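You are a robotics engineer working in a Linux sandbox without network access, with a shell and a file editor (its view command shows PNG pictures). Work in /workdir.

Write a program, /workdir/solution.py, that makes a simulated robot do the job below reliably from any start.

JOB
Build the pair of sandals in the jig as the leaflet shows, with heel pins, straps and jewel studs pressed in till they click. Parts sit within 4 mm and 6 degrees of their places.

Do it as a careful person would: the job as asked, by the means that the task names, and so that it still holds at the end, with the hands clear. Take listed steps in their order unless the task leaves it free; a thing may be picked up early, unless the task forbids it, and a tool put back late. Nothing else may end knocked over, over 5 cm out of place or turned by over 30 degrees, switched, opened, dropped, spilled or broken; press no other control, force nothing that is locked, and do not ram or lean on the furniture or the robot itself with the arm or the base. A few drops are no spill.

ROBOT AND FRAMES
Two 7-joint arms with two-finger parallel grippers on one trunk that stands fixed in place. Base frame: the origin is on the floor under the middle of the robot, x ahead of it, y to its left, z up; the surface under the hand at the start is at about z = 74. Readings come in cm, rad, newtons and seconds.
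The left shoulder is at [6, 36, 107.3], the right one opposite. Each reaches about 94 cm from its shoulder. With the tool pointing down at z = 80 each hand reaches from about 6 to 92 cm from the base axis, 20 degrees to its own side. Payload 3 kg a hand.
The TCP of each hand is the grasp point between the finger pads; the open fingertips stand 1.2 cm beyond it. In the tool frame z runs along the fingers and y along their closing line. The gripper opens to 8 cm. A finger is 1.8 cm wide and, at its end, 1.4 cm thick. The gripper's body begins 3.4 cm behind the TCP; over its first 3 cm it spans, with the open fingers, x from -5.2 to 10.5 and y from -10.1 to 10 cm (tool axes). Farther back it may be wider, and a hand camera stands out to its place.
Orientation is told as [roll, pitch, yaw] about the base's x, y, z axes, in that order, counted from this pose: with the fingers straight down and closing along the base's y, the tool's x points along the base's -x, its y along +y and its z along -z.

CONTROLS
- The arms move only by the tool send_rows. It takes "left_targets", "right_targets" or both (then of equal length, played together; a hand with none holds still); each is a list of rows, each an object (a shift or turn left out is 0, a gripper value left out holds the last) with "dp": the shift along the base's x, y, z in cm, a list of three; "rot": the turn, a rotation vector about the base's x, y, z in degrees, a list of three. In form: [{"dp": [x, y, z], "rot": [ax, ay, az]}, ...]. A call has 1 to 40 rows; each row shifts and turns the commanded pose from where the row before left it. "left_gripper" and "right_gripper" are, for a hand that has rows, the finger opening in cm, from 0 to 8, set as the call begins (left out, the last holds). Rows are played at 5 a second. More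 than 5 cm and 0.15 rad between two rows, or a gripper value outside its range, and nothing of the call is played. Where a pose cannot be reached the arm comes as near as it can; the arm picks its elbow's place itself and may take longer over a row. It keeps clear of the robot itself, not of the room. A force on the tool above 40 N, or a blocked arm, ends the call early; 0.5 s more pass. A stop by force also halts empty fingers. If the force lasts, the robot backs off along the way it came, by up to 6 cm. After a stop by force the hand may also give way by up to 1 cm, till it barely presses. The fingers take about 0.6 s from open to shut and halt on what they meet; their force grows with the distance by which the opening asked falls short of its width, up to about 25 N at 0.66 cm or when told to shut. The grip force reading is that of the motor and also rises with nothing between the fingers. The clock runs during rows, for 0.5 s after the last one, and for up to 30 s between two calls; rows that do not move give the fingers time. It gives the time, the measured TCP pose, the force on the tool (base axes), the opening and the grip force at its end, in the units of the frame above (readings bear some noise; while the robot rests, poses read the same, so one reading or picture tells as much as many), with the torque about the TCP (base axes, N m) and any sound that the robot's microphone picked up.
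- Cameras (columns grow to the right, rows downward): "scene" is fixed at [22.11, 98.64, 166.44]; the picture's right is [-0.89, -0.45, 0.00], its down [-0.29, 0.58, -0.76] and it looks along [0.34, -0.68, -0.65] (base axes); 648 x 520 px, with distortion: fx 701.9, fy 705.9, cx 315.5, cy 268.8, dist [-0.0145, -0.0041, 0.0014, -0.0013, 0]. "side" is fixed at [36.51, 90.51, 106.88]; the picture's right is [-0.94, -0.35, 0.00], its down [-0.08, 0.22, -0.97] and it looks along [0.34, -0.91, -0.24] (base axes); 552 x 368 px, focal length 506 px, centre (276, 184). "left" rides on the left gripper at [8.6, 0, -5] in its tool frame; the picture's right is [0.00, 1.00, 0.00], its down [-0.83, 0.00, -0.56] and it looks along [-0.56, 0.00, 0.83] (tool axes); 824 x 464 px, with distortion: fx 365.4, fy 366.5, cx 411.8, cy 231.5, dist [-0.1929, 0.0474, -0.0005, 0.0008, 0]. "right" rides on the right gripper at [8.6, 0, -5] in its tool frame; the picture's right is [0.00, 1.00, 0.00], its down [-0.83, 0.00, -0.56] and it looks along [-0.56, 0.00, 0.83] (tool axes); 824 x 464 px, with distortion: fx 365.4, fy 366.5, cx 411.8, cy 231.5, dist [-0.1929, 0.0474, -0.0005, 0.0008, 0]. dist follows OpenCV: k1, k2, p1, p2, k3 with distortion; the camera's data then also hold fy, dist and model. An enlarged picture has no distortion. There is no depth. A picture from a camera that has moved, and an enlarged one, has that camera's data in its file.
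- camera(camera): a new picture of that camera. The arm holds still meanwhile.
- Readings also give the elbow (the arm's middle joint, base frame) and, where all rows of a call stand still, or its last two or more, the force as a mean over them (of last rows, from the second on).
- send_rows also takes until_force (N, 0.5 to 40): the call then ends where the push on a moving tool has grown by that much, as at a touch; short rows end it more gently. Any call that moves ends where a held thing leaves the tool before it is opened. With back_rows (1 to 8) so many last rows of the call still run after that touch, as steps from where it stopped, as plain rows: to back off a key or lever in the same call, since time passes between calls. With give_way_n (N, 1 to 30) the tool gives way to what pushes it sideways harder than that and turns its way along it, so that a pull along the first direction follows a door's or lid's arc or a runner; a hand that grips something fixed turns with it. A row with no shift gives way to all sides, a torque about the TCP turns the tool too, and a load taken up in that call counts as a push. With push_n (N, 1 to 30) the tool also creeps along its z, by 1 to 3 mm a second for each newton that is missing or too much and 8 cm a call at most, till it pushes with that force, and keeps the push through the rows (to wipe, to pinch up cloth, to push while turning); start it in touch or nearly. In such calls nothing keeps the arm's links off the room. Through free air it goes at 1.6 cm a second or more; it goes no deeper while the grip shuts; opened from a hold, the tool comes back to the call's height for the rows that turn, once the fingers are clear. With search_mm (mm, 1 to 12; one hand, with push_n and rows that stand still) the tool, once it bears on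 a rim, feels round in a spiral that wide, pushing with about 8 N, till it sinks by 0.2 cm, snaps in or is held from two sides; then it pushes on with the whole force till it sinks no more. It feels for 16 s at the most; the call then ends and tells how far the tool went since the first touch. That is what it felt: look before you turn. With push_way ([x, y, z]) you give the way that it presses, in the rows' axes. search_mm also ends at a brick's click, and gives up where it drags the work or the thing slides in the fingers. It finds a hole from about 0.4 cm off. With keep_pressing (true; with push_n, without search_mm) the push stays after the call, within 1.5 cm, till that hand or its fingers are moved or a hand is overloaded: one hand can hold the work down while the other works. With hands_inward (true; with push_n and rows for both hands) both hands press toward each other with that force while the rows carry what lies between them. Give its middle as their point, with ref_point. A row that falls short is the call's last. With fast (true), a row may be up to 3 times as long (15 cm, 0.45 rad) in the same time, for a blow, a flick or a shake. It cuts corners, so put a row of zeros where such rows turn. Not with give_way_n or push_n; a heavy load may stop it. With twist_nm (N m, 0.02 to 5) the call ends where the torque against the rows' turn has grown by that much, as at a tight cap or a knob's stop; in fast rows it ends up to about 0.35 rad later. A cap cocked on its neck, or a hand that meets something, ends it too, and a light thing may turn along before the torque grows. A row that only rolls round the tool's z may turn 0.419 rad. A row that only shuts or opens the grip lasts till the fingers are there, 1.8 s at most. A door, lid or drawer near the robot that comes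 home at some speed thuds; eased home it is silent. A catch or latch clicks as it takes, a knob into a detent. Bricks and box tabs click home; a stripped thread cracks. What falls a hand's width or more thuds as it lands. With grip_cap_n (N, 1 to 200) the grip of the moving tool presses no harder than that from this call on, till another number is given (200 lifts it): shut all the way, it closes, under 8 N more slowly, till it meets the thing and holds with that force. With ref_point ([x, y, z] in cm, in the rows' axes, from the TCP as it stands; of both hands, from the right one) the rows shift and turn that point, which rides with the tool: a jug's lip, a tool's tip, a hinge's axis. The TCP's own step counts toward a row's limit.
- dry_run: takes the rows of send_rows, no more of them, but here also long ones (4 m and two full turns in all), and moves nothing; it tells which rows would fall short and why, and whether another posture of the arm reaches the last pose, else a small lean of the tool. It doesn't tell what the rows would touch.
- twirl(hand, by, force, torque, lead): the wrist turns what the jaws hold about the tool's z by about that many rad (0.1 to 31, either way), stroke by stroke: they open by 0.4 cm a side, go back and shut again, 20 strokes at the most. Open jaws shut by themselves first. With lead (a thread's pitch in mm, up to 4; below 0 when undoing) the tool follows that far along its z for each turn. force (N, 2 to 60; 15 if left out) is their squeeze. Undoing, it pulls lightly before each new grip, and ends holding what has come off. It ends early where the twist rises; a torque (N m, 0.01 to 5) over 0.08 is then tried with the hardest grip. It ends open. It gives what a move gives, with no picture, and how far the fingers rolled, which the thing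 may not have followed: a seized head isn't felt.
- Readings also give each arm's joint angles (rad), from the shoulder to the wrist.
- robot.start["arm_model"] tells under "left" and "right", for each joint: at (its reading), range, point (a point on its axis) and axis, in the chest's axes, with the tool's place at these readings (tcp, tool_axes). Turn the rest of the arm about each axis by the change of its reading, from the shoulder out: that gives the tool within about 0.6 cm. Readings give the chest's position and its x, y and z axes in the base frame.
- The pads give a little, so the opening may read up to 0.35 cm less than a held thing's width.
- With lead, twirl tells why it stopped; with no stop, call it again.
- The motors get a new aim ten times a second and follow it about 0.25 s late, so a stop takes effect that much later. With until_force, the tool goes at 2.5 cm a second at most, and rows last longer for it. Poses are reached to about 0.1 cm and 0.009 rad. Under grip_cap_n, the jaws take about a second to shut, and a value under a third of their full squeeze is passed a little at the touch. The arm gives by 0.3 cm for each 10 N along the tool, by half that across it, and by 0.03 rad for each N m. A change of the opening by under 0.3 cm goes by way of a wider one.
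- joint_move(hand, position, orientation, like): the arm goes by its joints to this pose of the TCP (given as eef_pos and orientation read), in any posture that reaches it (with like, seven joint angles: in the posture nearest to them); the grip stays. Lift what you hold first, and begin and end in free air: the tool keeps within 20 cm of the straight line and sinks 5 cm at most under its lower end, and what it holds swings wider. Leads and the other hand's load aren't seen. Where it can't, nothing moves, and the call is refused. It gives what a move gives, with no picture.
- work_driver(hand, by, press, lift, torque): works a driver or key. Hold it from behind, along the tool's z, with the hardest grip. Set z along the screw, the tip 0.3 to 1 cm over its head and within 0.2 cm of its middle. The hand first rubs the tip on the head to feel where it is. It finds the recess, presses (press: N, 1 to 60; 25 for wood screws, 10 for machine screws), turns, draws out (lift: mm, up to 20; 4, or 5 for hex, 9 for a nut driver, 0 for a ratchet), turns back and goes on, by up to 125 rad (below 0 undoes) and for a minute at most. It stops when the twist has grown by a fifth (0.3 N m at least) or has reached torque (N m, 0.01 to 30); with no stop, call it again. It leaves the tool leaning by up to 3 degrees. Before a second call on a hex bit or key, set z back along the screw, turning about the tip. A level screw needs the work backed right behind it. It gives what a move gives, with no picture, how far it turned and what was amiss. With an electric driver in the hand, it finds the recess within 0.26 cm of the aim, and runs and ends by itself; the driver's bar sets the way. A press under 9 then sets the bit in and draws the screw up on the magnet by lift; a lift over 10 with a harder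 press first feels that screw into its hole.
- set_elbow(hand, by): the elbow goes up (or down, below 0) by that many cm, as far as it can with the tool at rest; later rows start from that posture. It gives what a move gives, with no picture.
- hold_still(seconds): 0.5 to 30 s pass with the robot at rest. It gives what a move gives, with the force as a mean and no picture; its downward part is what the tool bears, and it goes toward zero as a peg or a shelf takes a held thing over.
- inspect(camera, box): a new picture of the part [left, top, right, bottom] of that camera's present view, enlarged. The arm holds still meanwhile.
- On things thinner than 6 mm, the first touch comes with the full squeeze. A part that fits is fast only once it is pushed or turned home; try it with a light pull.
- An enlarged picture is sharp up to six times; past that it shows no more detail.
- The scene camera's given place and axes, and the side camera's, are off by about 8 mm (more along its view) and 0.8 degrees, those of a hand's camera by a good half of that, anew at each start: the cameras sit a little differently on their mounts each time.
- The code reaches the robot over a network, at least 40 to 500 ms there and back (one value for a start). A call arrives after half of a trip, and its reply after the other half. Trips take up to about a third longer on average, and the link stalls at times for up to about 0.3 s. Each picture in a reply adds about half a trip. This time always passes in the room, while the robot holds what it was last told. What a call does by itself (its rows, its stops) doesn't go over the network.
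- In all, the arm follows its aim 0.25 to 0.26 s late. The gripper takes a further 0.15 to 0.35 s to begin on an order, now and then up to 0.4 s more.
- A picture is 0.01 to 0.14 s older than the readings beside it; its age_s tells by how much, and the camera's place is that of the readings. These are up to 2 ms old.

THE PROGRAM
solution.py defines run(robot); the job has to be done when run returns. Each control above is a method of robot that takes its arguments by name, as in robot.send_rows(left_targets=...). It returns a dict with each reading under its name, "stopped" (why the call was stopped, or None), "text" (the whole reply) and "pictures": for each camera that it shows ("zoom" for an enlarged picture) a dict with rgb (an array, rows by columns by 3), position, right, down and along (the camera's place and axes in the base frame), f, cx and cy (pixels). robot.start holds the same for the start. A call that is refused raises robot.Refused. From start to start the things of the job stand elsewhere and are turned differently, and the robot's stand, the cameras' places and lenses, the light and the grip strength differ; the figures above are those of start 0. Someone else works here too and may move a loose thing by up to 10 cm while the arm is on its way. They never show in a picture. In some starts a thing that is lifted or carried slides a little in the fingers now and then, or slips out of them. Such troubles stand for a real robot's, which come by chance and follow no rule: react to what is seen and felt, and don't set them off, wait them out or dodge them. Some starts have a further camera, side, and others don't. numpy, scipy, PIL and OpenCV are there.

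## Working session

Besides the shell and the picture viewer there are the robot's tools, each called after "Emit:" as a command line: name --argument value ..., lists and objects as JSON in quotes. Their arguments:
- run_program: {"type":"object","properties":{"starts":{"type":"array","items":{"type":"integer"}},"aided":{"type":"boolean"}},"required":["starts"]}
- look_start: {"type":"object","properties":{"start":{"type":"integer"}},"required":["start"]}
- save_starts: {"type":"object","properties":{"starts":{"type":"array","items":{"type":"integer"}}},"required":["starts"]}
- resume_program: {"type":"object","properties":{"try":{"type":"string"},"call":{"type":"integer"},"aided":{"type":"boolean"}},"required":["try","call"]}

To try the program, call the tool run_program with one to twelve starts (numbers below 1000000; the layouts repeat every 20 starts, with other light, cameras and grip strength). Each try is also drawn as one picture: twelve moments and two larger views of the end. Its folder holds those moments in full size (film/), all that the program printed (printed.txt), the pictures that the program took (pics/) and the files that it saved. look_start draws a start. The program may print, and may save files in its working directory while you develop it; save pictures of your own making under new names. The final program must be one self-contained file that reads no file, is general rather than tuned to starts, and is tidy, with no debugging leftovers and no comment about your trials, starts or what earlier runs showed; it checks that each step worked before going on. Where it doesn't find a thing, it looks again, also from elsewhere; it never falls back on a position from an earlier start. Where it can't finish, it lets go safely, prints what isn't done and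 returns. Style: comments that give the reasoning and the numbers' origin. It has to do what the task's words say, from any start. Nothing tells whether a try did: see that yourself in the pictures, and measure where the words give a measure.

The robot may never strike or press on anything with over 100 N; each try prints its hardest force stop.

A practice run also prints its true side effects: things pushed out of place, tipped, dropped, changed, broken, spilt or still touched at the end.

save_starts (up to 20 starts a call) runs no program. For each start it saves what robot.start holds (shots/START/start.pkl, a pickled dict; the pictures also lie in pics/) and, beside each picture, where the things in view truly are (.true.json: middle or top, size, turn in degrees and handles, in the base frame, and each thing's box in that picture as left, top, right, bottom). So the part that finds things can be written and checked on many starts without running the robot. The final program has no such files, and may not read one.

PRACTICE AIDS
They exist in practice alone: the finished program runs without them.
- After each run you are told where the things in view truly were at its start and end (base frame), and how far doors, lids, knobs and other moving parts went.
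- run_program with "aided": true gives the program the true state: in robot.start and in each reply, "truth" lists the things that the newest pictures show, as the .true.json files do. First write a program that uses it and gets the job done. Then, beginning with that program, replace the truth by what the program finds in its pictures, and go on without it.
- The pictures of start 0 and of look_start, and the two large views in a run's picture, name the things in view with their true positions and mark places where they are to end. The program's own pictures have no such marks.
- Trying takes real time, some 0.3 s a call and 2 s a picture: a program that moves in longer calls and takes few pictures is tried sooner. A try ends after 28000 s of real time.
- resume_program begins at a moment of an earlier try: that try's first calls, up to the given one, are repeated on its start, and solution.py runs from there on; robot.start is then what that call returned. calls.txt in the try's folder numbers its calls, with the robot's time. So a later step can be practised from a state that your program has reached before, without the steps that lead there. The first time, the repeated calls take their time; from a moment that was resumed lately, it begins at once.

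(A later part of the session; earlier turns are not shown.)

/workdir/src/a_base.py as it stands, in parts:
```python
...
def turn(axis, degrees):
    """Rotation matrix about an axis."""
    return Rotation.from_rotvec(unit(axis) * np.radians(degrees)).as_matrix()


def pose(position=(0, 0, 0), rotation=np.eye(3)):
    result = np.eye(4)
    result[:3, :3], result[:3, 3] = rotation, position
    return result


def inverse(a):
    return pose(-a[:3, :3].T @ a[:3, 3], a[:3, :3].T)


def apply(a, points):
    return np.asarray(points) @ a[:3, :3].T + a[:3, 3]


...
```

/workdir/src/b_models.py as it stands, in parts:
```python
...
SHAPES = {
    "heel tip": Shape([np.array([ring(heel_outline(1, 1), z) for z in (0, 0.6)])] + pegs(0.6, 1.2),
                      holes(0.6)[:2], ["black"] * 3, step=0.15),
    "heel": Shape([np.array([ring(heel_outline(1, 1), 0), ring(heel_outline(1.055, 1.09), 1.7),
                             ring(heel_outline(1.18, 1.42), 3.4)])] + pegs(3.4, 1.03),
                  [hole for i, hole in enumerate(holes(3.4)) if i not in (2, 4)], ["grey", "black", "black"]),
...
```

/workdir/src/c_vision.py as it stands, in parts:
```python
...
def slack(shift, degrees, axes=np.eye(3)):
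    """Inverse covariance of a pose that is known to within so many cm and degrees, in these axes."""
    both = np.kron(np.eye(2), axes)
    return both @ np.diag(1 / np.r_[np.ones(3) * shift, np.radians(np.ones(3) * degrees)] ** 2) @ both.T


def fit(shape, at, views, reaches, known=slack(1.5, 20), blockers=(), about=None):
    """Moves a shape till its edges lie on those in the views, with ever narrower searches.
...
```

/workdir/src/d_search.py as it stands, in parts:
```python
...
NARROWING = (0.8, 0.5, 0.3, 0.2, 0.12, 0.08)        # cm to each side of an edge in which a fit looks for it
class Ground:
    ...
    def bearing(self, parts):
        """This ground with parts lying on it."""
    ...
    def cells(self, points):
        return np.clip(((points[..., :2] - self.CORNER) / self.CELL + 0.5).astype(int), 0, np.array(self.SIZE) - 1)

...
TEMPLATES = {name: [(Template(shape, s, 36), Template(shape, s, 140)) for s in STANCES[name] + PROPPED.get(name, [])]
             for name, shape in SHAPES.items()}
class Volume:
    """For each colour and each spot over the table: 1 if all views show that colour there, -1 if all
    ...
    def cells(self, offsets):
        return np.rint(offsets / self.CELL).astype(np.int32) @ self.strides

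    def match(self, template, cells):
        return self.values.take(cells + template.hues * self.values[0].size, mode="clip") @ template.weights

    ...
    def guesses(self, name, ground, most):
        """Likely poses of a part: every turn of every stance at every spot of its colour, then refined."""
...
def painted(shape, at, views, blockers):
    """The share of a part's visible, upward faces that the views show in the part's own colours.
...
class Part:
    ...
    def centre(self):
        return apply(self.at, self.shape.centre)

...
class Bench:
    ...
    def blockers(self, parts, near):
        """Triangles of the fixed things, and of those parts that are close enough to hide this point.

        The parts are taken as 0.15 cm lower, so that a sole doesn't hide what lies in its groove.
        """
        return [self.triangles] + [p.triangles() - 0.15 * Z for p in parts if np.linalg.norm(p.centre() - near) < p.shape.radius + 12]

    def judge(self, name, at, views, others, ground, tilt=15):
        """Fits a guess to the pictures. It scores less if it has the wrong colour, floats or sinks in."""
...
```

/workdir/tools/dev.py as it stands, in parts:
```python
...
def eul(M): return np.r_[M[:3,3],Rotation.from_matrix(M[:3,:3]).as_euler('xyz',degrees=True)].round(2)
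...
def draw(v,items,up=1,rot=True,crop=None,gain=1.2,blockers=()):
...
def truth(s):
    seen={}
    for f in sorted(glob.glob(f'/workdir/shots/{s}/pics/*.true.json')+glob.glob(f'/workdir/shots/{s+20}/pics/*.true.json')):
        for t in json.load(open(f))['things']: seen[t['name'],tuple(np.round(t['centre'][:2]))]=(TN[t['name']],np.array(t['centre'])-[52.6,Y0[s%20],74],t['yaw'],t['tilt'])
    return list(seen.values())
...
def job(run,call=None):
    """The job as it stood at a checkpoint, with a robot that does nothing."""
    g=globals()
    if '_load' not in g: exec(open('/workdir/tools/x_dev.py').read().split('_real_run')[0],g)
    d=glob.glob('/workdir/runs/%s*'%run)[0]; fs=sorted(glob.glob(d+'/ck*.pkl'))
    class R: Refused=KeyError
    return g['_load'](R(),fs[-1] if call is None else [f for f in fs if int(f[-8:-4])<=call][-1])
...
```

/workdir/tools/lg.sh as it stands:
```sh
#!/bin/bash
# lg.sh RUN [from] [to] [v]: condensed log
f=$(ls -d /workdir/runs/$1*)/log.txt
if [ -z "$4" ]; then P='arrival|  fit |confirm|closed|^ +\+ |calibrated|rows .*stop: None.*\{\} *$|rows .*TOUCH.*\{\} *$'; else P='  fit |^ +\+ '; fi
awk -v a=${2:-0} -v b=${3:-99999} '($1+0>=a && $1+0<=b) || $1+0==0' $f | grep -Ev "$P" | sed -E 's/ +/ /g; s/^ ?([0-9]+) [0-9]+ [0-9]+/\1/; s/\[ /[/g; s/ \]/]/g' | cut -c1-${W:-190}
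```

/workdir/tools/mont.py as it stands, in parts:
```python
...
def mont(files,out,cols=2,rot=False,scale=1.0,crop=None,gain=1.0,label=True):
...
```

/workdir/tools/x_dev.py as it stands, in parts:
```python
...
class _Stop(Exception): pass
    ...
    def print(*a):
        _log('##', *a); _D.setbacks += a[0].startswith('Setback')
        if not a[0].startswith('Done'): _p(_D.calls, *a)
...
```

```bash
cd /workdir; W=230 tools/lg.sh 022_start51 0 420 | grep -v ^left_ | head -150
```

```text
33 search [-20 -48] [47 48] ['v019', 'v020', 'v021', 'v022'] 
39 examined pin [18.79 17.74 2.11 -5.95 78.47 45.13] 0.73 -> pin [18.79 17.76 2.13 -8.86 78.58 42.19] 0.90 True ['v022', 'v023', 'v024']
45 examined pin [41.89 -31.9 1.63 -49.75 59.14 -116.06] 0.72 -> pin [41.94 -31.85 1.69 -51.36 59.17 -117.34] 0.91 True ['v024', 'v025', 'v026']
51 examined stud [13.68 41.28 0.58 -0.04 0. -17.4] 0.64 -> stud [13.68 41.31 0.68 0.04 -0.01 4.02] 0.99 True ['v026', 'v027', 'v028']
57 examined stud [13.91 -44.39 0.49 -0.01 34.76 -145.97] 0.62 -> stud [13.89 -44.28 0.62 0.01 34.74 -140.35] 0.98 True ['v028', 'v029', 'v030']
66 search [20.03 -35.11] [40.99 -14.15] ['v031', 'v032', 'v033'] missing ['shank'] [('shank', array([27., -24., 3.]), np.float64(0.35)), ('shank', array([31., -25., 1.]), np.float64(0.3)), ('shank', array([31., -25., 1.]), np.floa
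75 search [-8.84 -11.1] [12.12 9.86] ['v034', 'v035', 'v036'] missing ['shank'] [('shank', array([5., -6., 4.]), np.float64(0.19)), ('shank', array([6., -5., 5.]), np.float64(0.17)), ('shank', array([-8., 1., 6.]), 0), ('shank', a
82 UNWIND right [-1.25 -0.41 0.71 2.56 0.34 0.93 -0.78] [8.9 -27.7 138.64]
83 unwound [-0.42 -0.32 -0.1 2.57 -0.04 0.88 -0.5] [3.59 -35.72 139.97] [0.01 -0.01 -0.01 -0. -0.23 -0.] None time_s: 158.2
85 search [-6.29 -15.59] [14.67 5.37] ['v037', 'v038', 'v039'] missing ['shank'] [('shank', array([2., -1., 2.]), np.float64(0.15)), ('shank', array([9., -15., 4.]), np.float64(0.1)), ('shank', array([1., -3., 2.]), np.float64(0.0
91 search [-30.72 36.48] [-9.76 57.44] ['v040', 'v041', 'v042'] missing ['shank'] [('shank', array([-29., 50., 2.]), np.float64(0.43)), ('shank', array([-30., 46., 1.]), np.float64(0.38)), ('shank', array([-30., 54., 0.]), np.floa
92 UNWIND left [-2.58 0.62 2.1 2.54 -0.62 1.04 -0.04] [-2.84 49.92 135.59]
93 unwound [-0.52 -0.31 0. 2.58 0. 0.87 -0.52] [4.54 35.03 139.82] [0.01 -0. 0.04 0.11 -0.11 -0.11] None time_s: 192.4
94 PLAN left sole [13.87 5.99 2.2 -0.26 -14.09 -136.91] -> None 1.4 l w5.6/6.6 th0 lean14 yaw43 c0.1 | l w5.6/6.6 th0 lean17 yaw-90 c1.1 
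101 load 0.96 [-0.06 -0.02 0.02] [0.3 -0.15 0.09] ['v044']
104 let go at [-12.81 8.2 0.86 -0.04 -17.26 89.71]
110 examined left sole [-12.81 8.2 0.83 -0. -17.32 89.7] 0.00 -> left sole [-12.83 8.2 0.88 -0. -17.42 89.78] 0.92 True ['v044', 'v045', 'v046']
111 PLAN heel tip [26.7 3.63 0.37 -0. 0.05 -6.7] -> heel tip of the left sandal 2.1 l w0.6/1.6 th0 lean0 yaw-31 c0.2 | l w0.6/1.6 th0 lean0 yaw-25 c0.0 
121 load 0.99 [0.01 0.08 -0.04] [-0.37 0.15 -0.2] ['v048']
126 load 0.96 [0.04 -0.04 -0.01] [0.49 0.13 -0.28] ['v049', 'v050']
126 support [-0.03 -0. 0.06 -0. 0. 0.] part [-0.3 4.91 2.87 -0.63 0.68 0.18]
130 let go at [0. 5.01 0.91 -0.17 -0.11 -0.3]
134 seat [0.03 0.05] [-0.02 4.99 0.9 -0.04 -0.18 -0.34] wanted [-0.03 5. 0.86 -0. 0. 0.]
134 ## Done: heel tip of the left sandal
136 PLAN heel tip [27.98 -3.91 0.37 -0.03 0.03 1.1] -> heel tip of the right sandal 2.6 l w0.6/1.6 th17 lean17 yaw-23 c0.2 | l w0.6/1.6 th17 lean17 yaw-25 c0.5 
146 load 1.00 [-0.07 -0.03 -0.04] [0.29 0.08 0.58] ['v054']
151 load 0.96 [0.07 -0.03 -0.05] [0.29 0.14 -0.05] ['v055', 'v056']
151 support [-0. 0.05 0.02 0. 0.01 -0.01] part [0.02 -4.86 2.6 -0.51 0.13 -0.27]
154 let go at [-0.04 -4.91 0.89 -0.03 -0.11 0.2]
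158 seat [0.09 0.07] [-0.07 -4.9 0.89 0.04 -0.01 0.12] wanted [-0. -4.95 0.82 0. 0.01 -0.01]
158 ## Done: heel tip of the right sandal
160 PLAN heel [26.71 14.53 0.39 0.03 -0.09 10.64] -> heel of the left sandal 0.7 l w5.3/6.3 th0 lean0 yaw32 c0.6 | l w5.3/6.3 th0 lean0 yaw21 c0.0 
168 load 0.98 [-0.02 0.07 0.05] [-0.13 0.1 -0.01] ['v060']
173 load 0.86 [0.03 -0. -0.01] [0.12 -0.38 -0.29] ['v061', 'v062']
173 support [-0. 4.99 0.86 -0.07 -0.16 -0.78] part [-0.17 4.87 4.23 -0.25 -0.45 0.09]
176 let go at [0.01 5.03 1.42 -0.07 0.01 -0.4]
180 seat [0.08 0.05] [0.05 5.06 1.44 -0.06 -0.26 -0.75] wanted [-0. 4.99 1.4 0. 0. -0.78]
180 ## Done: heel of the left sandal
182 PLAN heel [27.36 -11.62 0.41 0.08 -0.02 5.4] -> heel of the right sandal 1.3 r w5.3/6.3 th8 lean9 yaw27 c0.8 | r w5.3/6.3 th8 lean8 yaw22 c0.1 
191 load 0.95 [-0.06 0.04 -0.08] [-0.07 -0.05 -0.06] ['v066']
196 load 0.80 [0.01 -0.02 -0.04] [0.3 -0.3 -0.35] ['v067', 'v068']
196 support [-0.04 -4.94 0.92 0.1 -0.02 0.2] part [-0.03 -4.8 4.28 -0.1 -0.53 0.81]
199 let go at [0.02 -4.89 1.46 0.07 0.08 0.17]
203 seat [0.05 0.09] [0. -4.92 1.47 -0.27 -0.29 0.1] wanted [-0.04 -4.94 1.4 0. 0. 0.2]
203 ## Done: heel of the right sandal
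206 PLAN left sole [-12.83 8.2 0.88 -0. -17.42 89.78] -> left sole of the left sandal 2.2 l w5.6/6.6 th8 lean8 yaw-90 c0.8 | l w5.6/6.6 th8 lean8 yaw179 c0.7 
215 load 1.00 [-0. -0.06 0.01] [0.03 -0.39 0.16] ['v072']
220 load 0.86 [-0.02 0.01 -0.02] [-0.07 0.06 -0.19] ['v073', 'v074']
220 support [0.03 5.1 1.44 -0.01 -0.22 -0.55] part [0.05 5.1 7.28 0.17 -0.18 -0.27]
222 let go at [-0.05 5.02 4.82 -0.18 0.19 -0.26]
226 seat [0.1 0.11] [0.02 5.01 4.8 -0.26 -0.3 -0.38] wanted [0.01 5.1 4.8 0. 0. -0.43]
226 ## Done: left sole of the left sandal
229 PLAN right sole [0.02 -16.5 4.97 -0.05 0.11 0.02] -> right sole of the right sandal 1.7 r w5.4/6.4 th0 lean0 yaw176 c0.0 | r w5.4/6.4 th0 lean0 yaw175 c0.0 
239 load 0.97 [-0.08 0.09 0.06] [0.17 0.27 -0.07] ['v078']
244 load 0.92 [0.08 0.03 -0.11] [-0.07 -0.36 -0.16] ['v079', 'v080']
244 support [0.02 -4.95 1.44 -0.2 -0.2 0.04] part [0.17 -4.82 7.4 -0.48 0.3 -0.24]
249 let go at [0.03 -4.85 4.84 -0.19 -0.36 -0.32]
253 seat [0.13 0.08] [0.07 -4.83 4.82 0.11 -0.15 -0.44] wanted [0.01 -4.93 4.8 0. 0. -0.29]
253 ## Done: right sole of the right sandal
258 examined shank [0.16 41.24 0.65 0.01 -17.64 -177.6] 0.88 -> shank [0.13 41.26 0.72 0.01 -17.49 -177.75] 0.85 True ['v082', 'v083', 'v084']
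259 UNWIND left [1.64 0.54 -2.19 2.56 0.52 0.98 -0.93] [12.03 23.6 136.82]
260 unwound [-0.51 -0.32 -0.02 2.58 -0.01 0.87 -0.53] [4.31 35.11 140.06] [-0.03 0.01 0. -0.06 -0.06 -0.] None time_s: 517.2
261 PLAN shank [0.13 41.26 0.72 0.01 -17.49 -177.75] -> shank of the left sandal 3.6 l w1.5/1.9 th17 lean0 yaw2 c1.4 | l w1.5/2.5 th17 lean17 yaw179 c1.0 
269 load 0.95 [-0.13 0.05 0.11] [-0.5 -0.22 0.12] ['v086']
274 load 0.96 [0.1 -0. -0.06] [0.08 0.39 -0.07] ['v087', 'v088']
274 support [-0. 5.04 4.81 -0.19 -0.13 -0.46] part [0.26 5.12 7.34 0.07 -0.14 -0.4]
279 let go at [0.1 5.04 5.65 0.01 0.03 -0.37]
283 seat [0.05 0.05] [-0.03 5.01 5.22 0.79 -0.13 -0.67] wanted [-0. 5.04 5.2 0. 0. -0.46]
283 ## Done: shank of the left sandal
317 search [-20 -48] [47 48] ['v108', 'v109', 'v110', 'v111'] missing ['shank'] [('shank', array([31., -25., 1.]), np.float64(0.35)), ('shank', array([14., -2., 3.]), np.float64(0.3)), ('shank', array([13., -2., 1.]), np.float64(0
326 search [20.44 -35.17] [41.4 -14.21] ['v112', 'v113', 'v114'] missing ['shank'] [('shank', array([31., -25., 1.]), np.float64(0.45)), ('shank', array([31., -25., 1.]), np.float64(0.3)), ('shank', array([31., -25., 2.]), np.floa
335 search [3.31 -12.25] [24.27 8.71] ['v115', 'v116', 'v117'] missing ['shank'] [('shank', array([14., -2., 4.]), np.float64(0.15)), ('shank', array([13., -3., 0.]), np.float64(0.11))]
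344 search [24.76 -34.72] [45.72 -13.76] ['v118', 'v119', 'v120'] missing ['shank'] [('shank', array([24., -25., 2.]), np.float64(0.27)), ('shank', array([32., -25., 1.]), np.float64(0.26)), ('shank', array([31., -25., 1.]), np.fl
353 search [2.46 -7.28] [23.42 13.68] ['v121', 'v122', 'v123'] missing ['shank'] [('shank', array([20., 12., 6.]), np.float64(0.24)), ('shank', array([14., -1., 1.]), np.float64(0.21)), ('shank', array([13., -3., 1.]), np.float64(
353 ## Setback: no shank is to be seen
354 UNWIND left [-2.44 0.8 1.98 2.52 -0.8 1.15 0.08] [-4.67 54.63 131.68]
355 unwound [-0.52 -0.31 -0.01 2.58 -0. 0.87 -0.52] [4.1 35.12 139.94] [-0. 0.01 -0.02 -0. 0.11 -0.23] None time_s: 698.9
386 search [-20 -48] [47 48] ['v140', 'v141', 'v142', 'v143'] missing ['shank'] [('shank', array([-18., 17., 4.]), np.float64(0.34)), ('shank', array([14., -2., 3.]), np.float64(0.34)), ('shank', array([31., -25., 1.]), np.float64
395 search [-28.71 6.67] [-7.75 27.64] ['v144', 'v145', 'v146'] missing ['shank'] [('shank', array([-28., 10., 3.]), np.float64(0.18)), ('shank', array([-27., 18., 4.]), np.float64(0.16)), ('shank', array([-28., 22., 3.]), np.floa
404 search [3.03 -12.54] [23.99 8.42] ['v147', 'v148', 'v149'] missing ['shank'] [('shank', array([13., -3., 0.]), np.float64(0.1)), ('shank', array([14., 4., 3.]), np.float64(0.08)), ('shank', array([13., 2., 3.]), np.float64(0.0
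412 search [20.36 -35.1] [41.32 -14.14] ['v150', 'v151', 'v152'] missing ['shank'] [('shank', array([31., -25., 4.]), np.float64(0.32)), ('shank', array([31., -25., 1.]), np.float64(0.29)), ('shank', array([30., -25., 1.]), np.flo
```

View /workdir/runs/022_start51/film.png

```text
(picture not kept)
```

```bash
cd /workdir/tools; cat dev.py; cat ov.py; cat mont.py; cat truth.py | head -40; W=230 ./lg.sh 022_start54 560 700 | grep -v ^left_ | head -60; W=250 ./lg.sh 022_start52 0 80 v | grep -v "arrival\|rows" | head -40; grep -A20 "search \[-20" ../runs/022_start54/log.txt | head -24 | cut -c1-250
```

```text
import sys,pickle,glob,os,json,time
sys.path.insert(0,'/workdir/tools')
for _f in sorted(glob.glob('/workdir/src/*.py')): exec(compile(open(_f).read(),_f,'exec'))
from mont import mont
np.set_printoptions(precision=3,suppress=True,linewidth=200)
def mnt(x): return pose(x[:3],Rotation.from_rotvec(x[3:]).as_matrix())
def six(M): return np.r_[M[:3,3],np.degrees(Rotation.from_matrix(M[:3,:3]).as_rotvec())]
def eul(M): return np.r_[M[:3,3],Rotation.from_matrix(M[:3,:3]).as_euler('xyz',degrees=True)].round(2)
def ld(f): return pickle.load(open(f,'rb'))
def draw(v,items,up=1,rot=True,crop=None,gain=1.2,blockers=()):
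    im=np.clip(cv2.resize(v.rgb,None,fx=up,fy=up,interpolation=cv2.INTER_CUBIC)*float(gain),0,255).astype(np.uint8); P=[]
    cols=[(255,0,255),(0,255,255),(255,255,0),(255,60,60)]
    for k,(shape,at) in enumerate(items):
        e=Edges(v,shape,at,blockers,most=5000); p=(v.project(apply(at,shape.edge[e.index]))+0.5)*up-0.5; P.append(p)
        for q in p: cv2.circle(im,(int(round(q[0]*16)),int(round(q[1]*16))),10,cols[k%4],-1,cv2.LINE_AA,4)
    if crop:
        p=(v.project(apply(items[0][1],items[0][0].hull))+.5)*up-.5
        c=(p.min(0)+p.max(0))/2; w,h=crop; s=max(((p.max(0)-p.min(0))*1.4/[w,h]))
        M=np.array([[1/s,0,w/2-c[0]/s],[0,1/s,h/2-c[1]/s]]); im=cv2.warpAffine(im,M,(w,h),flags=cv2.INTER_AREA)
    return np.ascontiguousarray(im[::-1,::-1]) if rot else im
def survey_dir(s): return '/workdir/runs/%s_start%d/'%('007' if s<10 else '008',s)
_cal=ld('/workdir/view/cal.pkl') if os.path.exists('/workdir/view/cal.pkl') else {}
def survey(s):
    V=[]
    for h in HANDS:
        b,m=_cal[s,h]
        for i in range(6):
            v=View(ld(survey_dir(s)+'%s%d.pkl'%(h[0].upper(),i))['pic'],h,m); v.name='%s%d'%(h[0].upper(),i)
            v.screens=v.local(apply(v.told@inverse(CAMERA),mesh(finger_solids(8)))); v.pose=inverse(b)@v.pose; V.append(v)
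    return V
def ortho(v,xr,yr,z=0,res=.08,step=5):
    x=np.arange(xr[1],xr[0],-res); y=np.arange(yr[1],yr[0],-res); XX,YY=np.meshgrid(x,y,indexing='ij')
    P=np.stack([XX,YY,0*XX+z],-1); uv=v.project(P).astype(np.float32)
    a=np.clip(cv2.remap(v.rgb,uv[...,0],uv[...,1],cv2.INTER_LINEAR)*1.2*v.shows(P)[...,None],0,255).astype(np.uint8); g=a.copy()
    for t in np.arange(np.ceil(xr[0]/step)*step,xr[1],step):
        c=int((xr[1]-t)/res); cv2.line(g,(0,c),(len(y),c),(255,0,255),1); cv2.putText(a,'%g'%t,(2,c),0,.4,(255,255,0),1)
    for t in np.arange(np.ceil(yr[0]/step)*step,yr[1],step):
        c=int((yr[1]-t)/res); cv2.line(g,(c,0),(c,len(x)),(255,0,255),1); cv2.putText(a,'%g'%t,(c+2,12),0,.4,(255,255,0),1)
    return cv2.addWeighted(a,.7,g,.3,0)
TN={'heel tip':'heel tip','pegged heel':'heel','left slotted sole':'left sole','right slotted sole':'right sole','bent shank':'shank','left footbed':'left footbed','right footbed':'right footbed','padded heel pin':'pin','tall silver strap':'tall strap','low glitter strap':'low strap','jewel stud':'stud'}
Y0=[2,-3,7,12,-3,7,7,2,12,7,-3,7,7,2,-3,-3,12,7,7,7]
def truth(s):
    seen={}
    for f in sorted(glob.glob(f'/workdir/shots/{s}/pics/*.true.json')+glob.glob(f'/workdir/shots/{s+20}/pics/*.true.json')):
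        for t in json.load(open(f))['things']: seen[t['name'],tuple(np.round(t['centre'][:2]))]=(TN[t['name']],np.array(t['centre'])-[52.6,Y0[s%20],74],t['yaw'],t['tilt'])
    return list(seen.values())
old_survey=survey
def mkview(d):
    v=View.__new__(View); v.votes=None; v.cast=np.zeros(3); v.__dict__.update(d); return v
def survey(s):
    f=sorted(glob.glob('/workdir/runs/*_start%d/survey.pkl'%s))
    V=[mkview(x) for x in ld(f[-1])['views']] if f else old_survey(s)
    for h in HANDS:
        own=[v for v in V if v.hand==h]
        for v in own: v.cast=np.zeros(3)
        c=np.median([v.off_colour() for v in own],0)
        for v in own: v.cast=c
    return V
def world(s):
    d=ld('/workdir/view/world%d.pkl'%s); B=Bench(); B.put_up(d['leaf']); B.parts=[Part(*p) for p in d['parts']]; return B
def job(run,call=None):
    """The job as it stood at a checkpoint, with a robot that does nothing."""
    g=globals()
    if '_load' not in g: exec(open('/workdir/tools/x_dev.py').read().split('_real_run')[0],g)
    d=glob.glob('/workdir/runs/%s*'%run)[0]; fs=sorted(glob.glob(d+'/ck*.pkl'))
    class R: Refused=KeyError
    return g['_load'](R(),fs[-1] if call is None else [f for f in fs if int(f[-8:-4])<=call][-1])
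def hd(h): return '%s w%.1f/%.1f th%d lean%d yaw%d c%.1f g%s'%(h.arm.hand[0],h.width,h.opening,angle(h.grip[:3,2],-Z),angle(h.tool[:3,2],-Z),eul(h.tool@pose(rotation=TOOL_DOWN))[5],h.cost,h.grip[:3,3].round(2))
# usage: ov.py RUN pattern... : draws the saved overlays
from dev import *
exec(open('/workdir/tools/x_dev.py').read().split('_real_run')[0])
d=glob.glob('/workdir/runs/%s*'%sys.argv[1])[0]; ims=[]
for pat in sys.argv[2:]:
    if pat[0]=='v': ims.append(draw(_vload(d+'/'+pat+'.pkl'),[])); continue
    for f in sorted(glob.glob(d+'/o*%s*.pkl'%pat)):
        vs,items=ld(f)
        for v in vs[:int(os.environ.get('NV',2))]:
            v=_vload(v); it=[(JIG_SHAPE if n=='jig' else SHAPES[n],at) for n,at in items]
            im=draw(v,it,blockers=[apply(a,s.triangles) for s,a in it]+[mesh(JIG+WOOD)]); cv2.putText(im,os.path.basename(f)[:-4]+' '+v.file[-8:-4],(5,22),0,.8,(255,255,0),2); ims.append(im)
mont(ims,'/workdir/view/a.png',int(os.environ.get('NC',2)))
print(len(ims))
import sys,pickle,numpy as np,cv2,glob
from PIL import Image
def load(f):
    if f.endswith('.pkl'): return pickle.load(open(f,'rb'))['pic']['rgb']
    return np.array(Image.open(f).convert('RGB'))
def mont(files,out,cols=2,rot=False,scale=1.0,crop=None,gain=1.0,label=True):
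    ims=[]
    for f in files:
        a=load(f) if isinstance(f,str) else f
        if rot: a=a[::-1,::-1]
        if crop: a=a[crop[1]:crop[3],crop[0]:crop[2]]
        a=np.ascontiguousarray(np.clip(a*gain,0,255).astype(np.uint8))
        if scale!=1: a=cv2.resize(a,None,fx=scale,fy=scale,interpolation=cv2.INTER_AREA if scale<1 else cv2.INTER_CUBIC)
        if label and isinstance(f,str): cv2.putText(a,f.split('/')[-1][:-4],(3,14),0,0.5,(255,255,0),1)
        ims.append(a)
    h=max(a.shape[0] for a in ims); w=max(a.shape[1] for a in ims)
    rows=(len(ims)+cols-1)//cols
    M=np.zeros((rows*h,cols*w,3),np.uint8)
    for i,a in enumerate(ims): M[i//cols*h:i//cols*h+a.shape[0],i%cols*w:i%cols*w+a.shape[1]]=a
    Image.fromarray(M).save(out)
import json,glob,sys
for s in sys.argv[1:]:
    seen={}
    for f in sorted(glob.glob(f'shots/{s}/pics/*.true.json')):
        for t in json.load(open(f))['things']:
            seen[(t['name'],tuple(t['centre']))]=t
    print('== start',s,len(seen))
    for k in sorted(seen):
        t=seen[k]; print('  %-22s'%t['name'],t['centre'],t['size'],'yaw',t['yaw'],'tilt',t['tilt'],{a:b for a,b in t.items() if a not in('name','centre','size','yaw','tilt','box','foot_top_z')})
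560 examined low strap [-8.91 -17.09 0.92 0. 0. -29.99] 0.00 -> low strap [-8.99 -17.05 1.01 0. -0.01 -30.11] 0.82 True ['v168', 'v169', 'v170']
561 PLAN low strap [-8.99 -17.05 1.01 0. -0.01 -30.11] -> low strap of the left sandal 1.3 r w6.2/7.2 th0 lean0 yaw149 c0.3 | r w6.2/7.2 th0 lean0 yaw179 c0.2 
569 load 0.80 [0. 0.03 -0.02] [0.33 7.37 -0.13] ['v172']
574 load 0.86 [0.1 -0.01 -0.03] [0.25 -7.21 0.42] ['v173', 'v174']
574 support [0.09 4.92 5.37 0.01 -0.29 -0.04] part [16.01 5.03 4.43 0.02 6.87 -0.67]
577 load 0.83 [-0. -0. 0.] [0.01 0.02 0.01] ['v175', 'v176']
577 support [0.09 4.92 5.37 -0.01 -0.28 -0.04] part [16. 4.85 4.43 -0.04 0.19 -0.22]
579 let go at [16.06 4.92 2.03 0.13 0.08 -0.14]
583 seat [0.05 0.19] [16.03 4.94 2.07 0.11 -0.82 0.04] wanted [16.01 4.9 1.9 0. 0. -0.04]
587 rows right 8 {'until_force': 5} stop: stopped in row 8 (right hand): TOUCH F [-0.5, 0.1, 0.1] op 0.0 {'heard': 'snap'} 
588 rows right 10 {'push_n': 8} stop: None F [-2.9, -2.5, 7.1] op 0.0 {} ('', [68.58, 2.02, 79.99])
593 pressed 1
595 seat [0.05 0.05] [15.97 4.93 1.94 -0.17 -0. 0.03] wanted [16.01 4.9 1.9 0. 0. -0.04]
595 ## Done: low strap of the left sandal
627 search [-20 -48] [47 48] ['v197', 'v198', 'v199', 'v200'] missing ['low strap'] []
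627 ## Setback: no low strap is to be seen
661 search [-20 -48] [47 48] ['v218', 'v219', 'v220', 'v221'] missing ['low strap'] []
661 ## Setback: no low strap is to be seen
696 search [-20 -48] [47 48] ['v240', 'v241', 'v242', 'v243'] missing ['low strap'] []
696 ## Setback: no low strap is to be seen
697 UNWIND left [-1.27 -0.42 0.73 2.57 0.35 0.92 -0.8] [8.95 27.5 138.49]
698 unwound [-0.47 -0.32 -0.06 2.59 -0.02 0.87 -0.5] [4.1 35.26 139.96] [0.05 -0.04 -0.02 -0.11 -0.06 -0.06] None time_s: 1567.5
699 UNWIND right [-1.29 -0.42 0.75 2.56 0.36 0.93 -0.8] [9.27 -27.13 138.64]
700 unwound [-0.48 -0.31 -0.04 2.57 -0.02 0.88 -0.51] [4.49 -35.34 139.91] [-0.05 0.01 -0.03 0.23 -0.11 0.11] None time_s: 1573.5
33 ## Setback: the jig and the racks aren't where they seemed to be
67 calibrated ['v001'] [(array([52.57, 6.92, 73.95, -0.09, -0.09, 0.]), array([0.11, 0.56, -0.22, 0.06, -0.15, 0.12])), (array([52.77, 7. , 73.82, -0.11, -0.03, 0.01]), array([0.21, 0.09, -0.75, -0.63, 0.23, 0.07]))] leaf 0.0
67 search [-20 -48] [47 48] ['v018', 'v019', 'v020', 'v021'] 
73 examined pin [15.51 -5.79 2.44 -51.51 59.22 -11.29] 0.72 -> pin [15.53 -5.81 2.56 -37.91 66.45 4.96] 0.86 True ['v021', 'v022', 'v023']
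left_eef_pos: [41.94, 56.95, 100.96]
left_orientation: [0.0, -0.002, 0.003]
left_wrist_force: [-0.5, 0.0, 0.5]
left_ft_torque: [0.0, 0.01, 0.02]
left_opening: 8.02
left_gripper_force: 0.
left_eef_pos: [41.95, 56.94, 100.94]
left_orientation: [0.0, 0.0, 0.003]
left_wrist_force: [-0.1, -1.2, 0.0]
left_ft_torque: [0.01, 0.06, 0.0]
left_opening: 8.02
left_gripper_force: 0.0

left_eef_pos: [65.18, 12.52, 96.46]
left_orientation: [0.004, -0.576, -2.449]
left_wrist_force: [-0.1, -0.4, 0.3]
left_ft_torque: [-0.02, -0.02, 0.0]
left_opening: 7.98
left_gripper_forc
left_eef_pos: [41.89, 57.08, 101.15]
left_orientation: [-0.004, -0.005, 0.003]
left_wrist_force: [-0.5, 0.9, -0.6]
left_ft_torque: [-0.01, -0.01, -0.03]
left_opening: 7.98
left_gripper_
  33   46  239 search [-20 -48] [47 48] ['v019', 'v020', 'v021', 'v022'] 
          + heel tip [  23.96   16.09    0.42   -1.17   -1.67 -163.23] 0.93
          + heel tip [  24.45    8.59    0.42   -1.66   -1.48 -146.68] 0.91
          + left footbed [-0.02 27.6   5.01 -0.01 -0.02  0.01] 0.87
          + shank [-0.   35.78  5.05  0.06 -0.11  0.16] 0.91
          + left sole [ 0.01 16.5   4.99 -0.04  0.17  0.04] 0.87
          + right sole [  18.49   -4.44    2.16    0.2   -14.05 -175.68] 0.85
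          + heel [ 26.73  41.75   0.01  -0.19   0.04 161.03] 0.83
          + heel [  7.91 -17.89   0.42  -0.1    0.01  96.66] 0.78
          + tall strap [ 28.49 -39.71   0.95   0.02   0.04 157.31] 0.76
          + pin [ 15.87  39.57   1.66 -58.19  62.06  45.01] 0.75
          + low strap [ 36.73 -32.     0.92   0.02  -0.06   5.26] 0.74
          + tall strap [11.46  3.86  1.76  0.04 -0.03 98.18] 0.74
          + stud [-3.19 42.82  0.56 -0.05 -0.   27.84] 0.68
          + pin [ 20.14 -43.24   1.5  -37.44  66.22 -99.35] 0.66
          + shank [  10.1   -35.92    1.31  -87.67    1.97 -147.47] 0.62 missing ['right footbed', 'low strap', 'stud'] [('stud', array([ 26., -33.,   1.]), np.float64(0.47)), ('stud', array([ 26., -33.,   1.]), np.float64(0.43)), ('low strap', array
  35   80  250       rows right 4 {'right_gripper': 8.0} stop: None F [0.7, -0.3, 0.2] op 7.99 {} 
  35   80  250          arrival [-0.07 -0.02 -0.13 -0.02 -0.02 -0.3 ]
  38   86  254       rows right 16 {'right_gripper': 8.0} stop: None F [1.0, -0.7, 0.8] op 7.99 {} 
  38   86  254          arrival [-0.07  0.02  0.1   0.01 -0.19  0.06]
  39   86  256 examined tall strap [ 28.49 -39.71   0.95   0.02   0.04 157.31] 0.76 -> tall strap [ 28.49 -39.71   1.02   0.03   0.01 156.74] 0.86 True ['v022', 'v023', 'v024']
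--
 627 1418 1423 search [-20 -48] [47 48] ['v197', 'v198', 'v199', 'v200']  missing ['low strap'] []
 627 1418 1423 ## Setback: no low strap is to be seen
```

```bash
cd /workdir/tools; export OMP_NUM_THREADS=1 PYTHONPATH=$PYTHONPATH:/workdir/tools; NC=2 python ov.py 022_start51 v031 v032 v033 v112 v113 v114; python -c "
from dev import *
for s in (11,14):
    for t in truth(s): print(s,t)
"; W=200 ./lg.sh 022_start54 0 130 | grep -v ^left_ | head -40
```

```text
6
11 ('heel tip', array([26.4,  3.6,  1.3]), -7.0, 0)
11 ('heel', array([26.4, 14.5,  2.6]), 10.0, 0)
11 ('left sole', array([7.6, 0.1, 2.6]), -137.0, 14)
11 ('shank', array([-3.4, 41.1,  0.1]), -178.0, 18)
11 ('left footbed', array([ 8.5, 27.6,  3.2]), 0.0, 0)
11 ('heel tip', array([27.7, -3.9,  1.3]), 2.0, 0)
11 ('heel', array([ 27. , -11.7,   2.6]), 5.0, 0)
11 ('right sole', array([  8.5, -16.5,   3.3]), 0.0, 0)
11 ('shank', array([ 31.1, -24.7,   0.6]), -6.0, 12)
11 ('right footbed', array([  8.5, -27.6,   3.2]), 0.0, 0)
11 ('pin', array([17.5, 16.1,  1.7]), 141.0, 79)
11 ('tall strap', array([21. , 39.4,  3. ]), -63.0, 4)
11 ('low strap', array([40.6, 28. ,  1.9]), 86.0, 0)
11 ('stud', array([13.7, 41.3,  0.8]), 104.0, 0)
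11 ('pin', array([ 41. , -30.1,   0.9]), 17.0, 71)
11 ('tall strap', array([ 15.3, -36.2,   3.2]), 120.0, 0)
11 ('heel', array([26.4, 14.4,  2.6]), 10.0, 0)
14 ('heel tip', array([24.7,  8.7,  1.3]), -146.0, 0)
14 ('heel', array([27.1, 41.6,  2.2]), 162.0, 0)
14 ('left sole', array([ 8.5, 16.5,  3.3]), 0.0, 0)
14 ('shank', array([ 3.2, 35.8,  3.5]), 0.0, 0)
14 ('left footbed', array([ 8.5, 27.6,  3.2]), 0.0, 0)
14 ('heel tip', array([24.3, 16.2,  1.3]), -163.0, 0)
14 ('heel', array([  8. , -18.2,   2.6]), 97.0, 0)
14 ('right sole', array([ 9.8, -5.1,  2.6]), -176.0, 14)
14 ('shank', array([  6.6, -36.4,   1. ]), -148.0, 82)
14 ('right footbed', array([  8.5, -27.6,   3.2]), 0.0, 0)
14 ('pin', array([16.4, 37.6,  1.2]), -164.0, 76)
14 ('tall strap', array([11.5,  3.9,  3.6]), 98.0, 0)
14 ('low strap', array([24.5, 21.8,  1.3]), 66.0, 90)
14 ('stud', array([-3.2, 42.8,  0.8]), 39.0, 0)
14 ('pin', array([ 19.1, -41.5,   0.9]), 30.0, 71)
14 ('tall strap', array([ 28.5, -39.7,   2.8]), -23.0, 0)
33 search [-20 -48] [47 48] ['v019', 'v020', 'v021', 'v022'] 
39 examined tall strap [28.49 -39.71 0.95 0.02 0.04 157.31] 0.76 -> tall strap [28.49 -39.71 1.02 0.03 0.01 156.74] 0.86 True ['v022', 'v023', 'v024']
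45 examined pin [15.87 39.57 1.66 -58.19 62.06 45.01] 0.75 -> pin [15.87 39.57 1.73 -57.31 63.21 45.51] 0.83 True ['v024', 'v025', 'v026']
51 examined low strap [36.73 -32. 0.92 0.02 -0.06 5.26] 0.74 -> low strap [36.73 -32. 1. 0.01 -0.07 5.64] 0.87 True ['v026', 'v027', 'v028']
57 examined tall strap [11.46 3.86 1.76 0.04 -0.03 98.18] 0.74 -> tall strap [11.49 3.87 1.81 0.05 0.07 98.35] 0.88 True ['v028', 'v029', 'v030']
63 examined stud [-3.19 42.82 0.56 -0.05 -0. 27.84] 0.68 -> stud [-3.25 42.79 0.65 0.02 -0.02 0.21] 0.97 True ['v030', 'v031', 'v032']
69 examined pin [20.14 -43.24 1.5 -37.44 66.22 -99.35] 0.66 -> pin [20.1 -43.2 1.69 -56.01 55.15 -120.72] 0.79 True ['v032', 'v033', 'v034']
75 examined shank [10.1 -35.92 1.31 -87.67 1.97 -147.47] 0.62 -> shank [10.06 -36.04 1.16 -81.76 0.21 -147.75] 0.78 True ['v034', 'v035', 'v036']
84 search [9.26 -49.83] [42.77 -16.33] ['v037', 'v038', 'v039'] 
93 search [-2.17 -41.19] [31.34 -7.69] ['v040', 'v041', 'v042'] 
102 search [-7.4 -37.65] [9.53 -20.73] ['v043', 'v044', 'v045'] missing ['low strap'] []
104 PLAN tall strap [11.49 3.87 1.81 0.05 0.07 98.35] -> None 0.5 l w6.9/7.9 th0 lean0 yaw-81 c0.0 | l w6.9/7.9 th0 lean0 yaw0 c0.3 
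112 load 0.98 [-0.05 -0. 0.02] [0.14 -0.14 -0.09] ['v047']
115 let go at [-8.84 17.09 1.01 0.07 -0.13 179.75]
121 examined tall strap [-8.84 17.09 0.92 -0. 0. 179.75] 0.00 -> tall strap [-8.9 17.09 1. 0.06 0.03 179.6] 0.85 True ['v047', 'v048', 'v049']
123 PLAN right sole [18.49 -4.44 2.16 0.2 -14.05 -175.68] -> None 1.0 r w5.6/6.6 th17 lean3 yaw4 c0.0 | r w5.6/6.6 th17 lean0 yaw-60 c0.7 
130 load 0.96 [-0.04 0.04 0.] [-0.19 -0.07 -0.11] ['v051']
```

View /workdir/view/a.png

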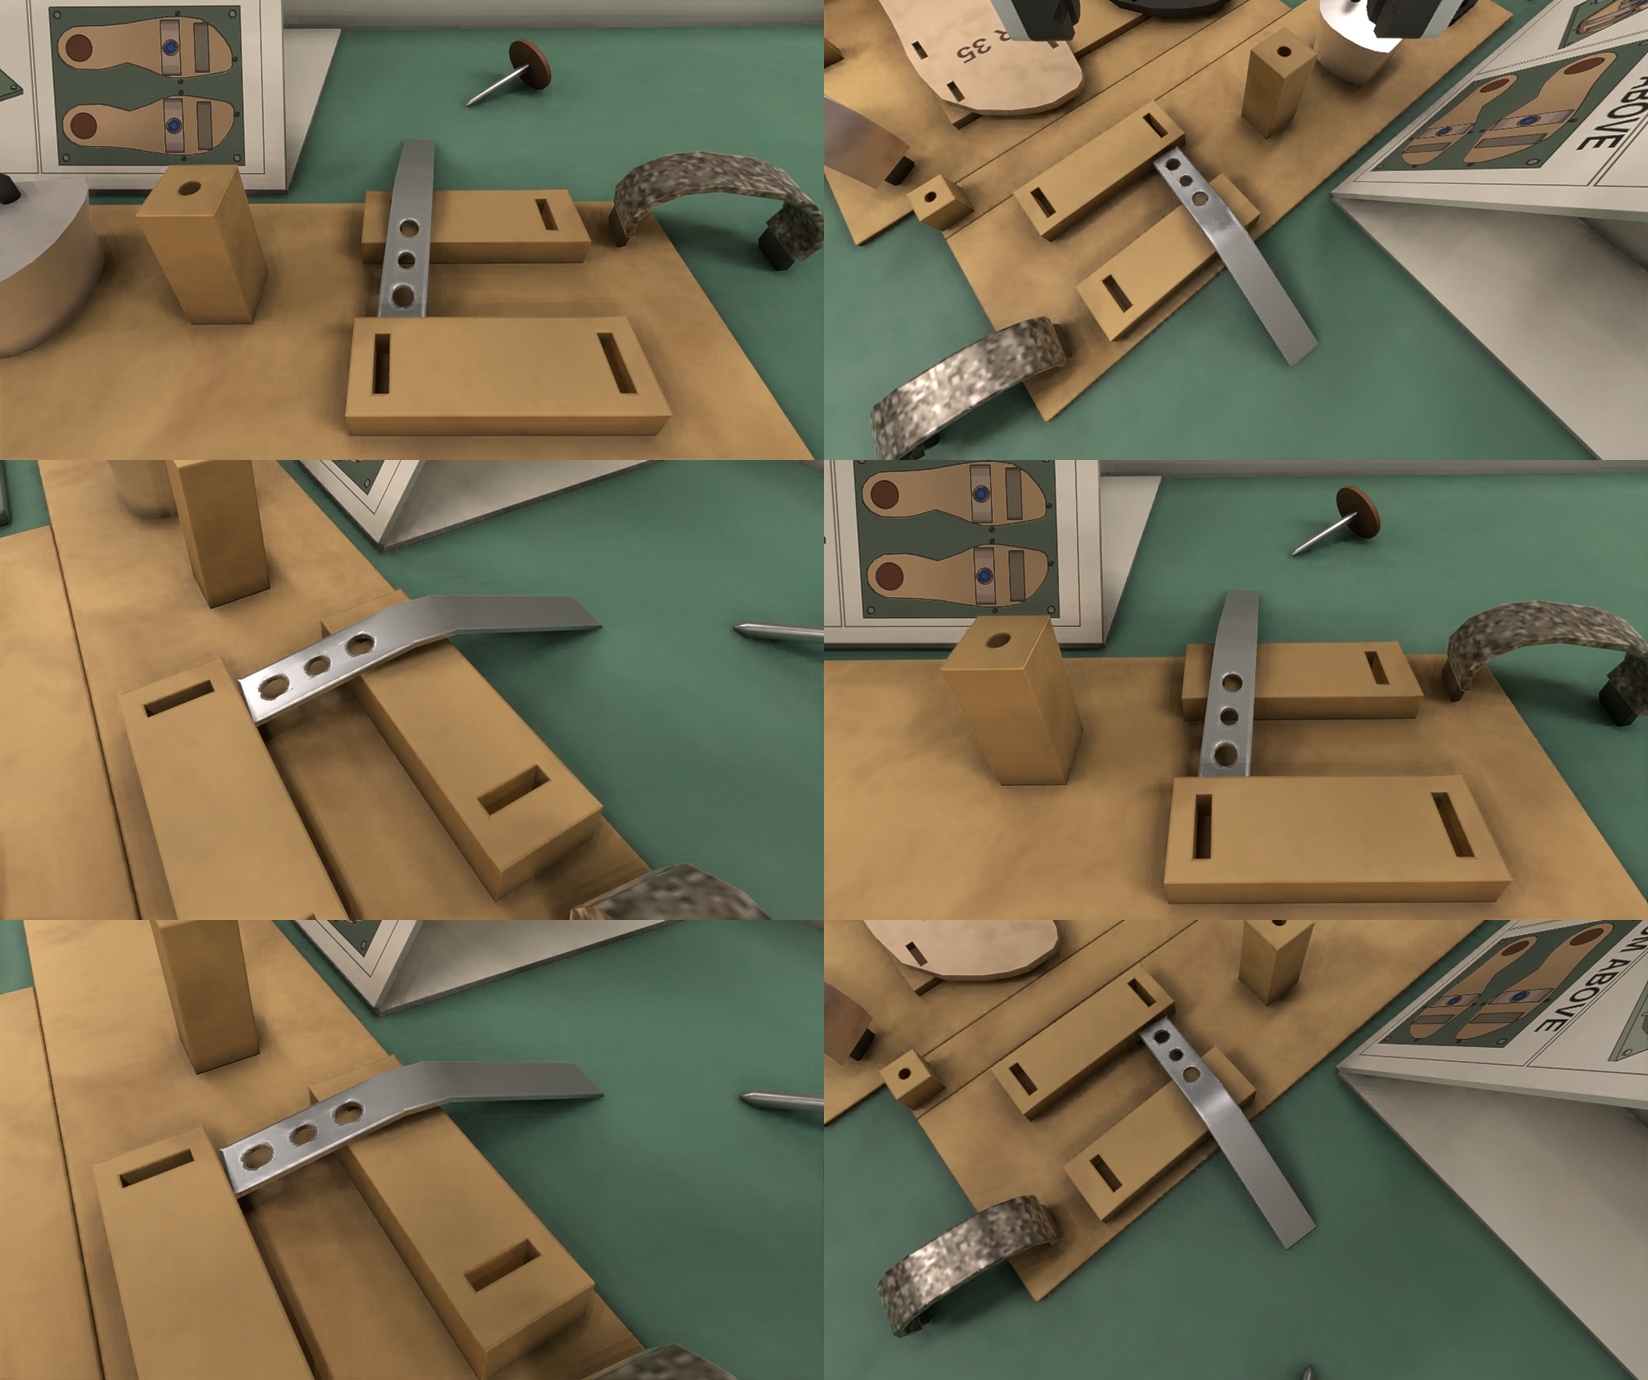

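```bash
cd /workdir/tools; export OMP_NUM_THREADS=1 PYTHONPATH=$PYTHONPATH:/workdir/tools; cat > /tmp/a.py <<'E'
from dev import *
j=job('022_start51',100); B=j.bench
d='/workdir/runs/022_start51/'
V=[_v for _v in map(__import__('dev')._vload,[d+'v031.pkl',d+'v032.pkl',d+'v033.pkl'])]
low,high=np.array([20.03,-35.11]),np.array([40.99,-14.15])
vol=Volume(V,low,high,B,B.parts); g=B.bare.bearing(B.parts)
ims=[]
for at in vol.guesses('shank',g,8):
    p=B.judge('shank',at,V,B.parts,g); print(eul(at),eul(p.at),round(p.score,2))
sh=SHAPES['shank']
at=pose((27.6,-24.3,1.2),turn(Z,-6)@turn(Y,-12))
p=B.judge('shank',at,V,B.parts,g); print('true',eul(p.at),p.score)
bl=B.blockers(B.parts,p.centre())
print(fit(sh,p.at,V,NARROWING[3:],slack(.6,15),bl)[1:],painted(sh,p.at,V,bl))
for k,(c,f) in enumerate(TEMPLATES['shank']):
    a=p.at@inverse(f.part)
    print(k,eul(f.part),vol.match(f,vol.cells(apply(a,f.points)-vol.low)), vol.match(c,vol.cells(apply(p.at@inverse(c.part),c.points)-vol.low)))
mont([draw(v,[(sh,p.at)],blockers=bl) for v in V],'/workdir/view/a.png',2)
E
python /tmp/a.py
```

```text
[ 35.02 -25.4    0.44   5.19 -27.79 169.35] [ 34.71 -25.05   0.81  -0.76 -24.27 174.55] 0.3
[  26.76  -24.31    1.43 -169.94   33.03  119.36] [  26.67  -24.37    1.6  -176.24   35.11  114.46] 0.15
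[  38.52  -24.25   -0.7   -98.99  -13.78 -151.46] [  38.88  -24.25   -1.1  -106.92  -10.43 -152.84] 0.14
[ 24.21 -30.79  -1.12  91.5   -2.76  55.7 ] [ 24.21 -30.79  -1.12  91.5   -2.76  55.7 ] 0
[  34.56  -25.44    0.53 -177.59    9.16  171.74] [ 34.38 -24.92   0.29 166.95   5.52 171.12] 0.18
[  26.64  -25.27    1.27 -166.63   31.03 -109.71] [  26.18  -25.29    0.94 -175.52   23.19 -109.86] 0.18
[ 34.21 -26.17   7.62  14.25  41.53  19.58] [ 33.81 -26.19   7.54  17.98  28.51   9.89] 0.1
[  23.98  -23.17    0.59 -175.23    2.34  -12.25] [ 23.66 -23.75   2.2  174.83  16.67  -9.1 ] 0.33
true [ 27.76 -24.36   1.52   1.07 -12.09  -5.88] 0.46272994157802383
(np.float64(0.9242165943387394), np.float64(0.877133305061867)) 0.9511708587888408
0 [-2.9  -0.75 -0.04  0.    0.    0.  ] 0.4151606371731022 0.44935758518506297
1 [  2.13  -0.75   1.31 180.    32.22 180.  ] 0.40362916395910775 0.3870488075913717
2 [  2.85   0.75   0.55 180.    13.13 180.  ] 0.433911563325844 0.4855969284129003
3 [-3.5  -0.26 -0.75 90.    0.    0.  ] 0.09045831950838937 0.1128870586430222
4 [ -3.5    0.26  -0.75 -90.     0.     0.  ] 0.2831926609579024 0.28353467598910514
5 [ -2.75  -0.75  -0.92   0.   -17.63   0.  ] 0.43228938330738537 0.4107652428792743
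6 [ -2.63  -0.75  -1.64   0.   -32.     0.  ] 0.42034831540306317 0.4269273241972493
7 [-2.82 -0.75  0.66  0.   14.    0.  ] 0.41872372407577835 0.42911561449639724
8 [-0.32 -0.06 -0.01  0.   28.    0.  ] 0.3985378657356569 0.4173461607269514
9 [  2.9    0.75  -0.12 180.     0.   180.  ] 0.44097960989398627 0.43602652690649824
10 [  1.98  -0.75   1.52 180.    38.   180.  ] 0.3802811244346619 0.32440489301367964
```

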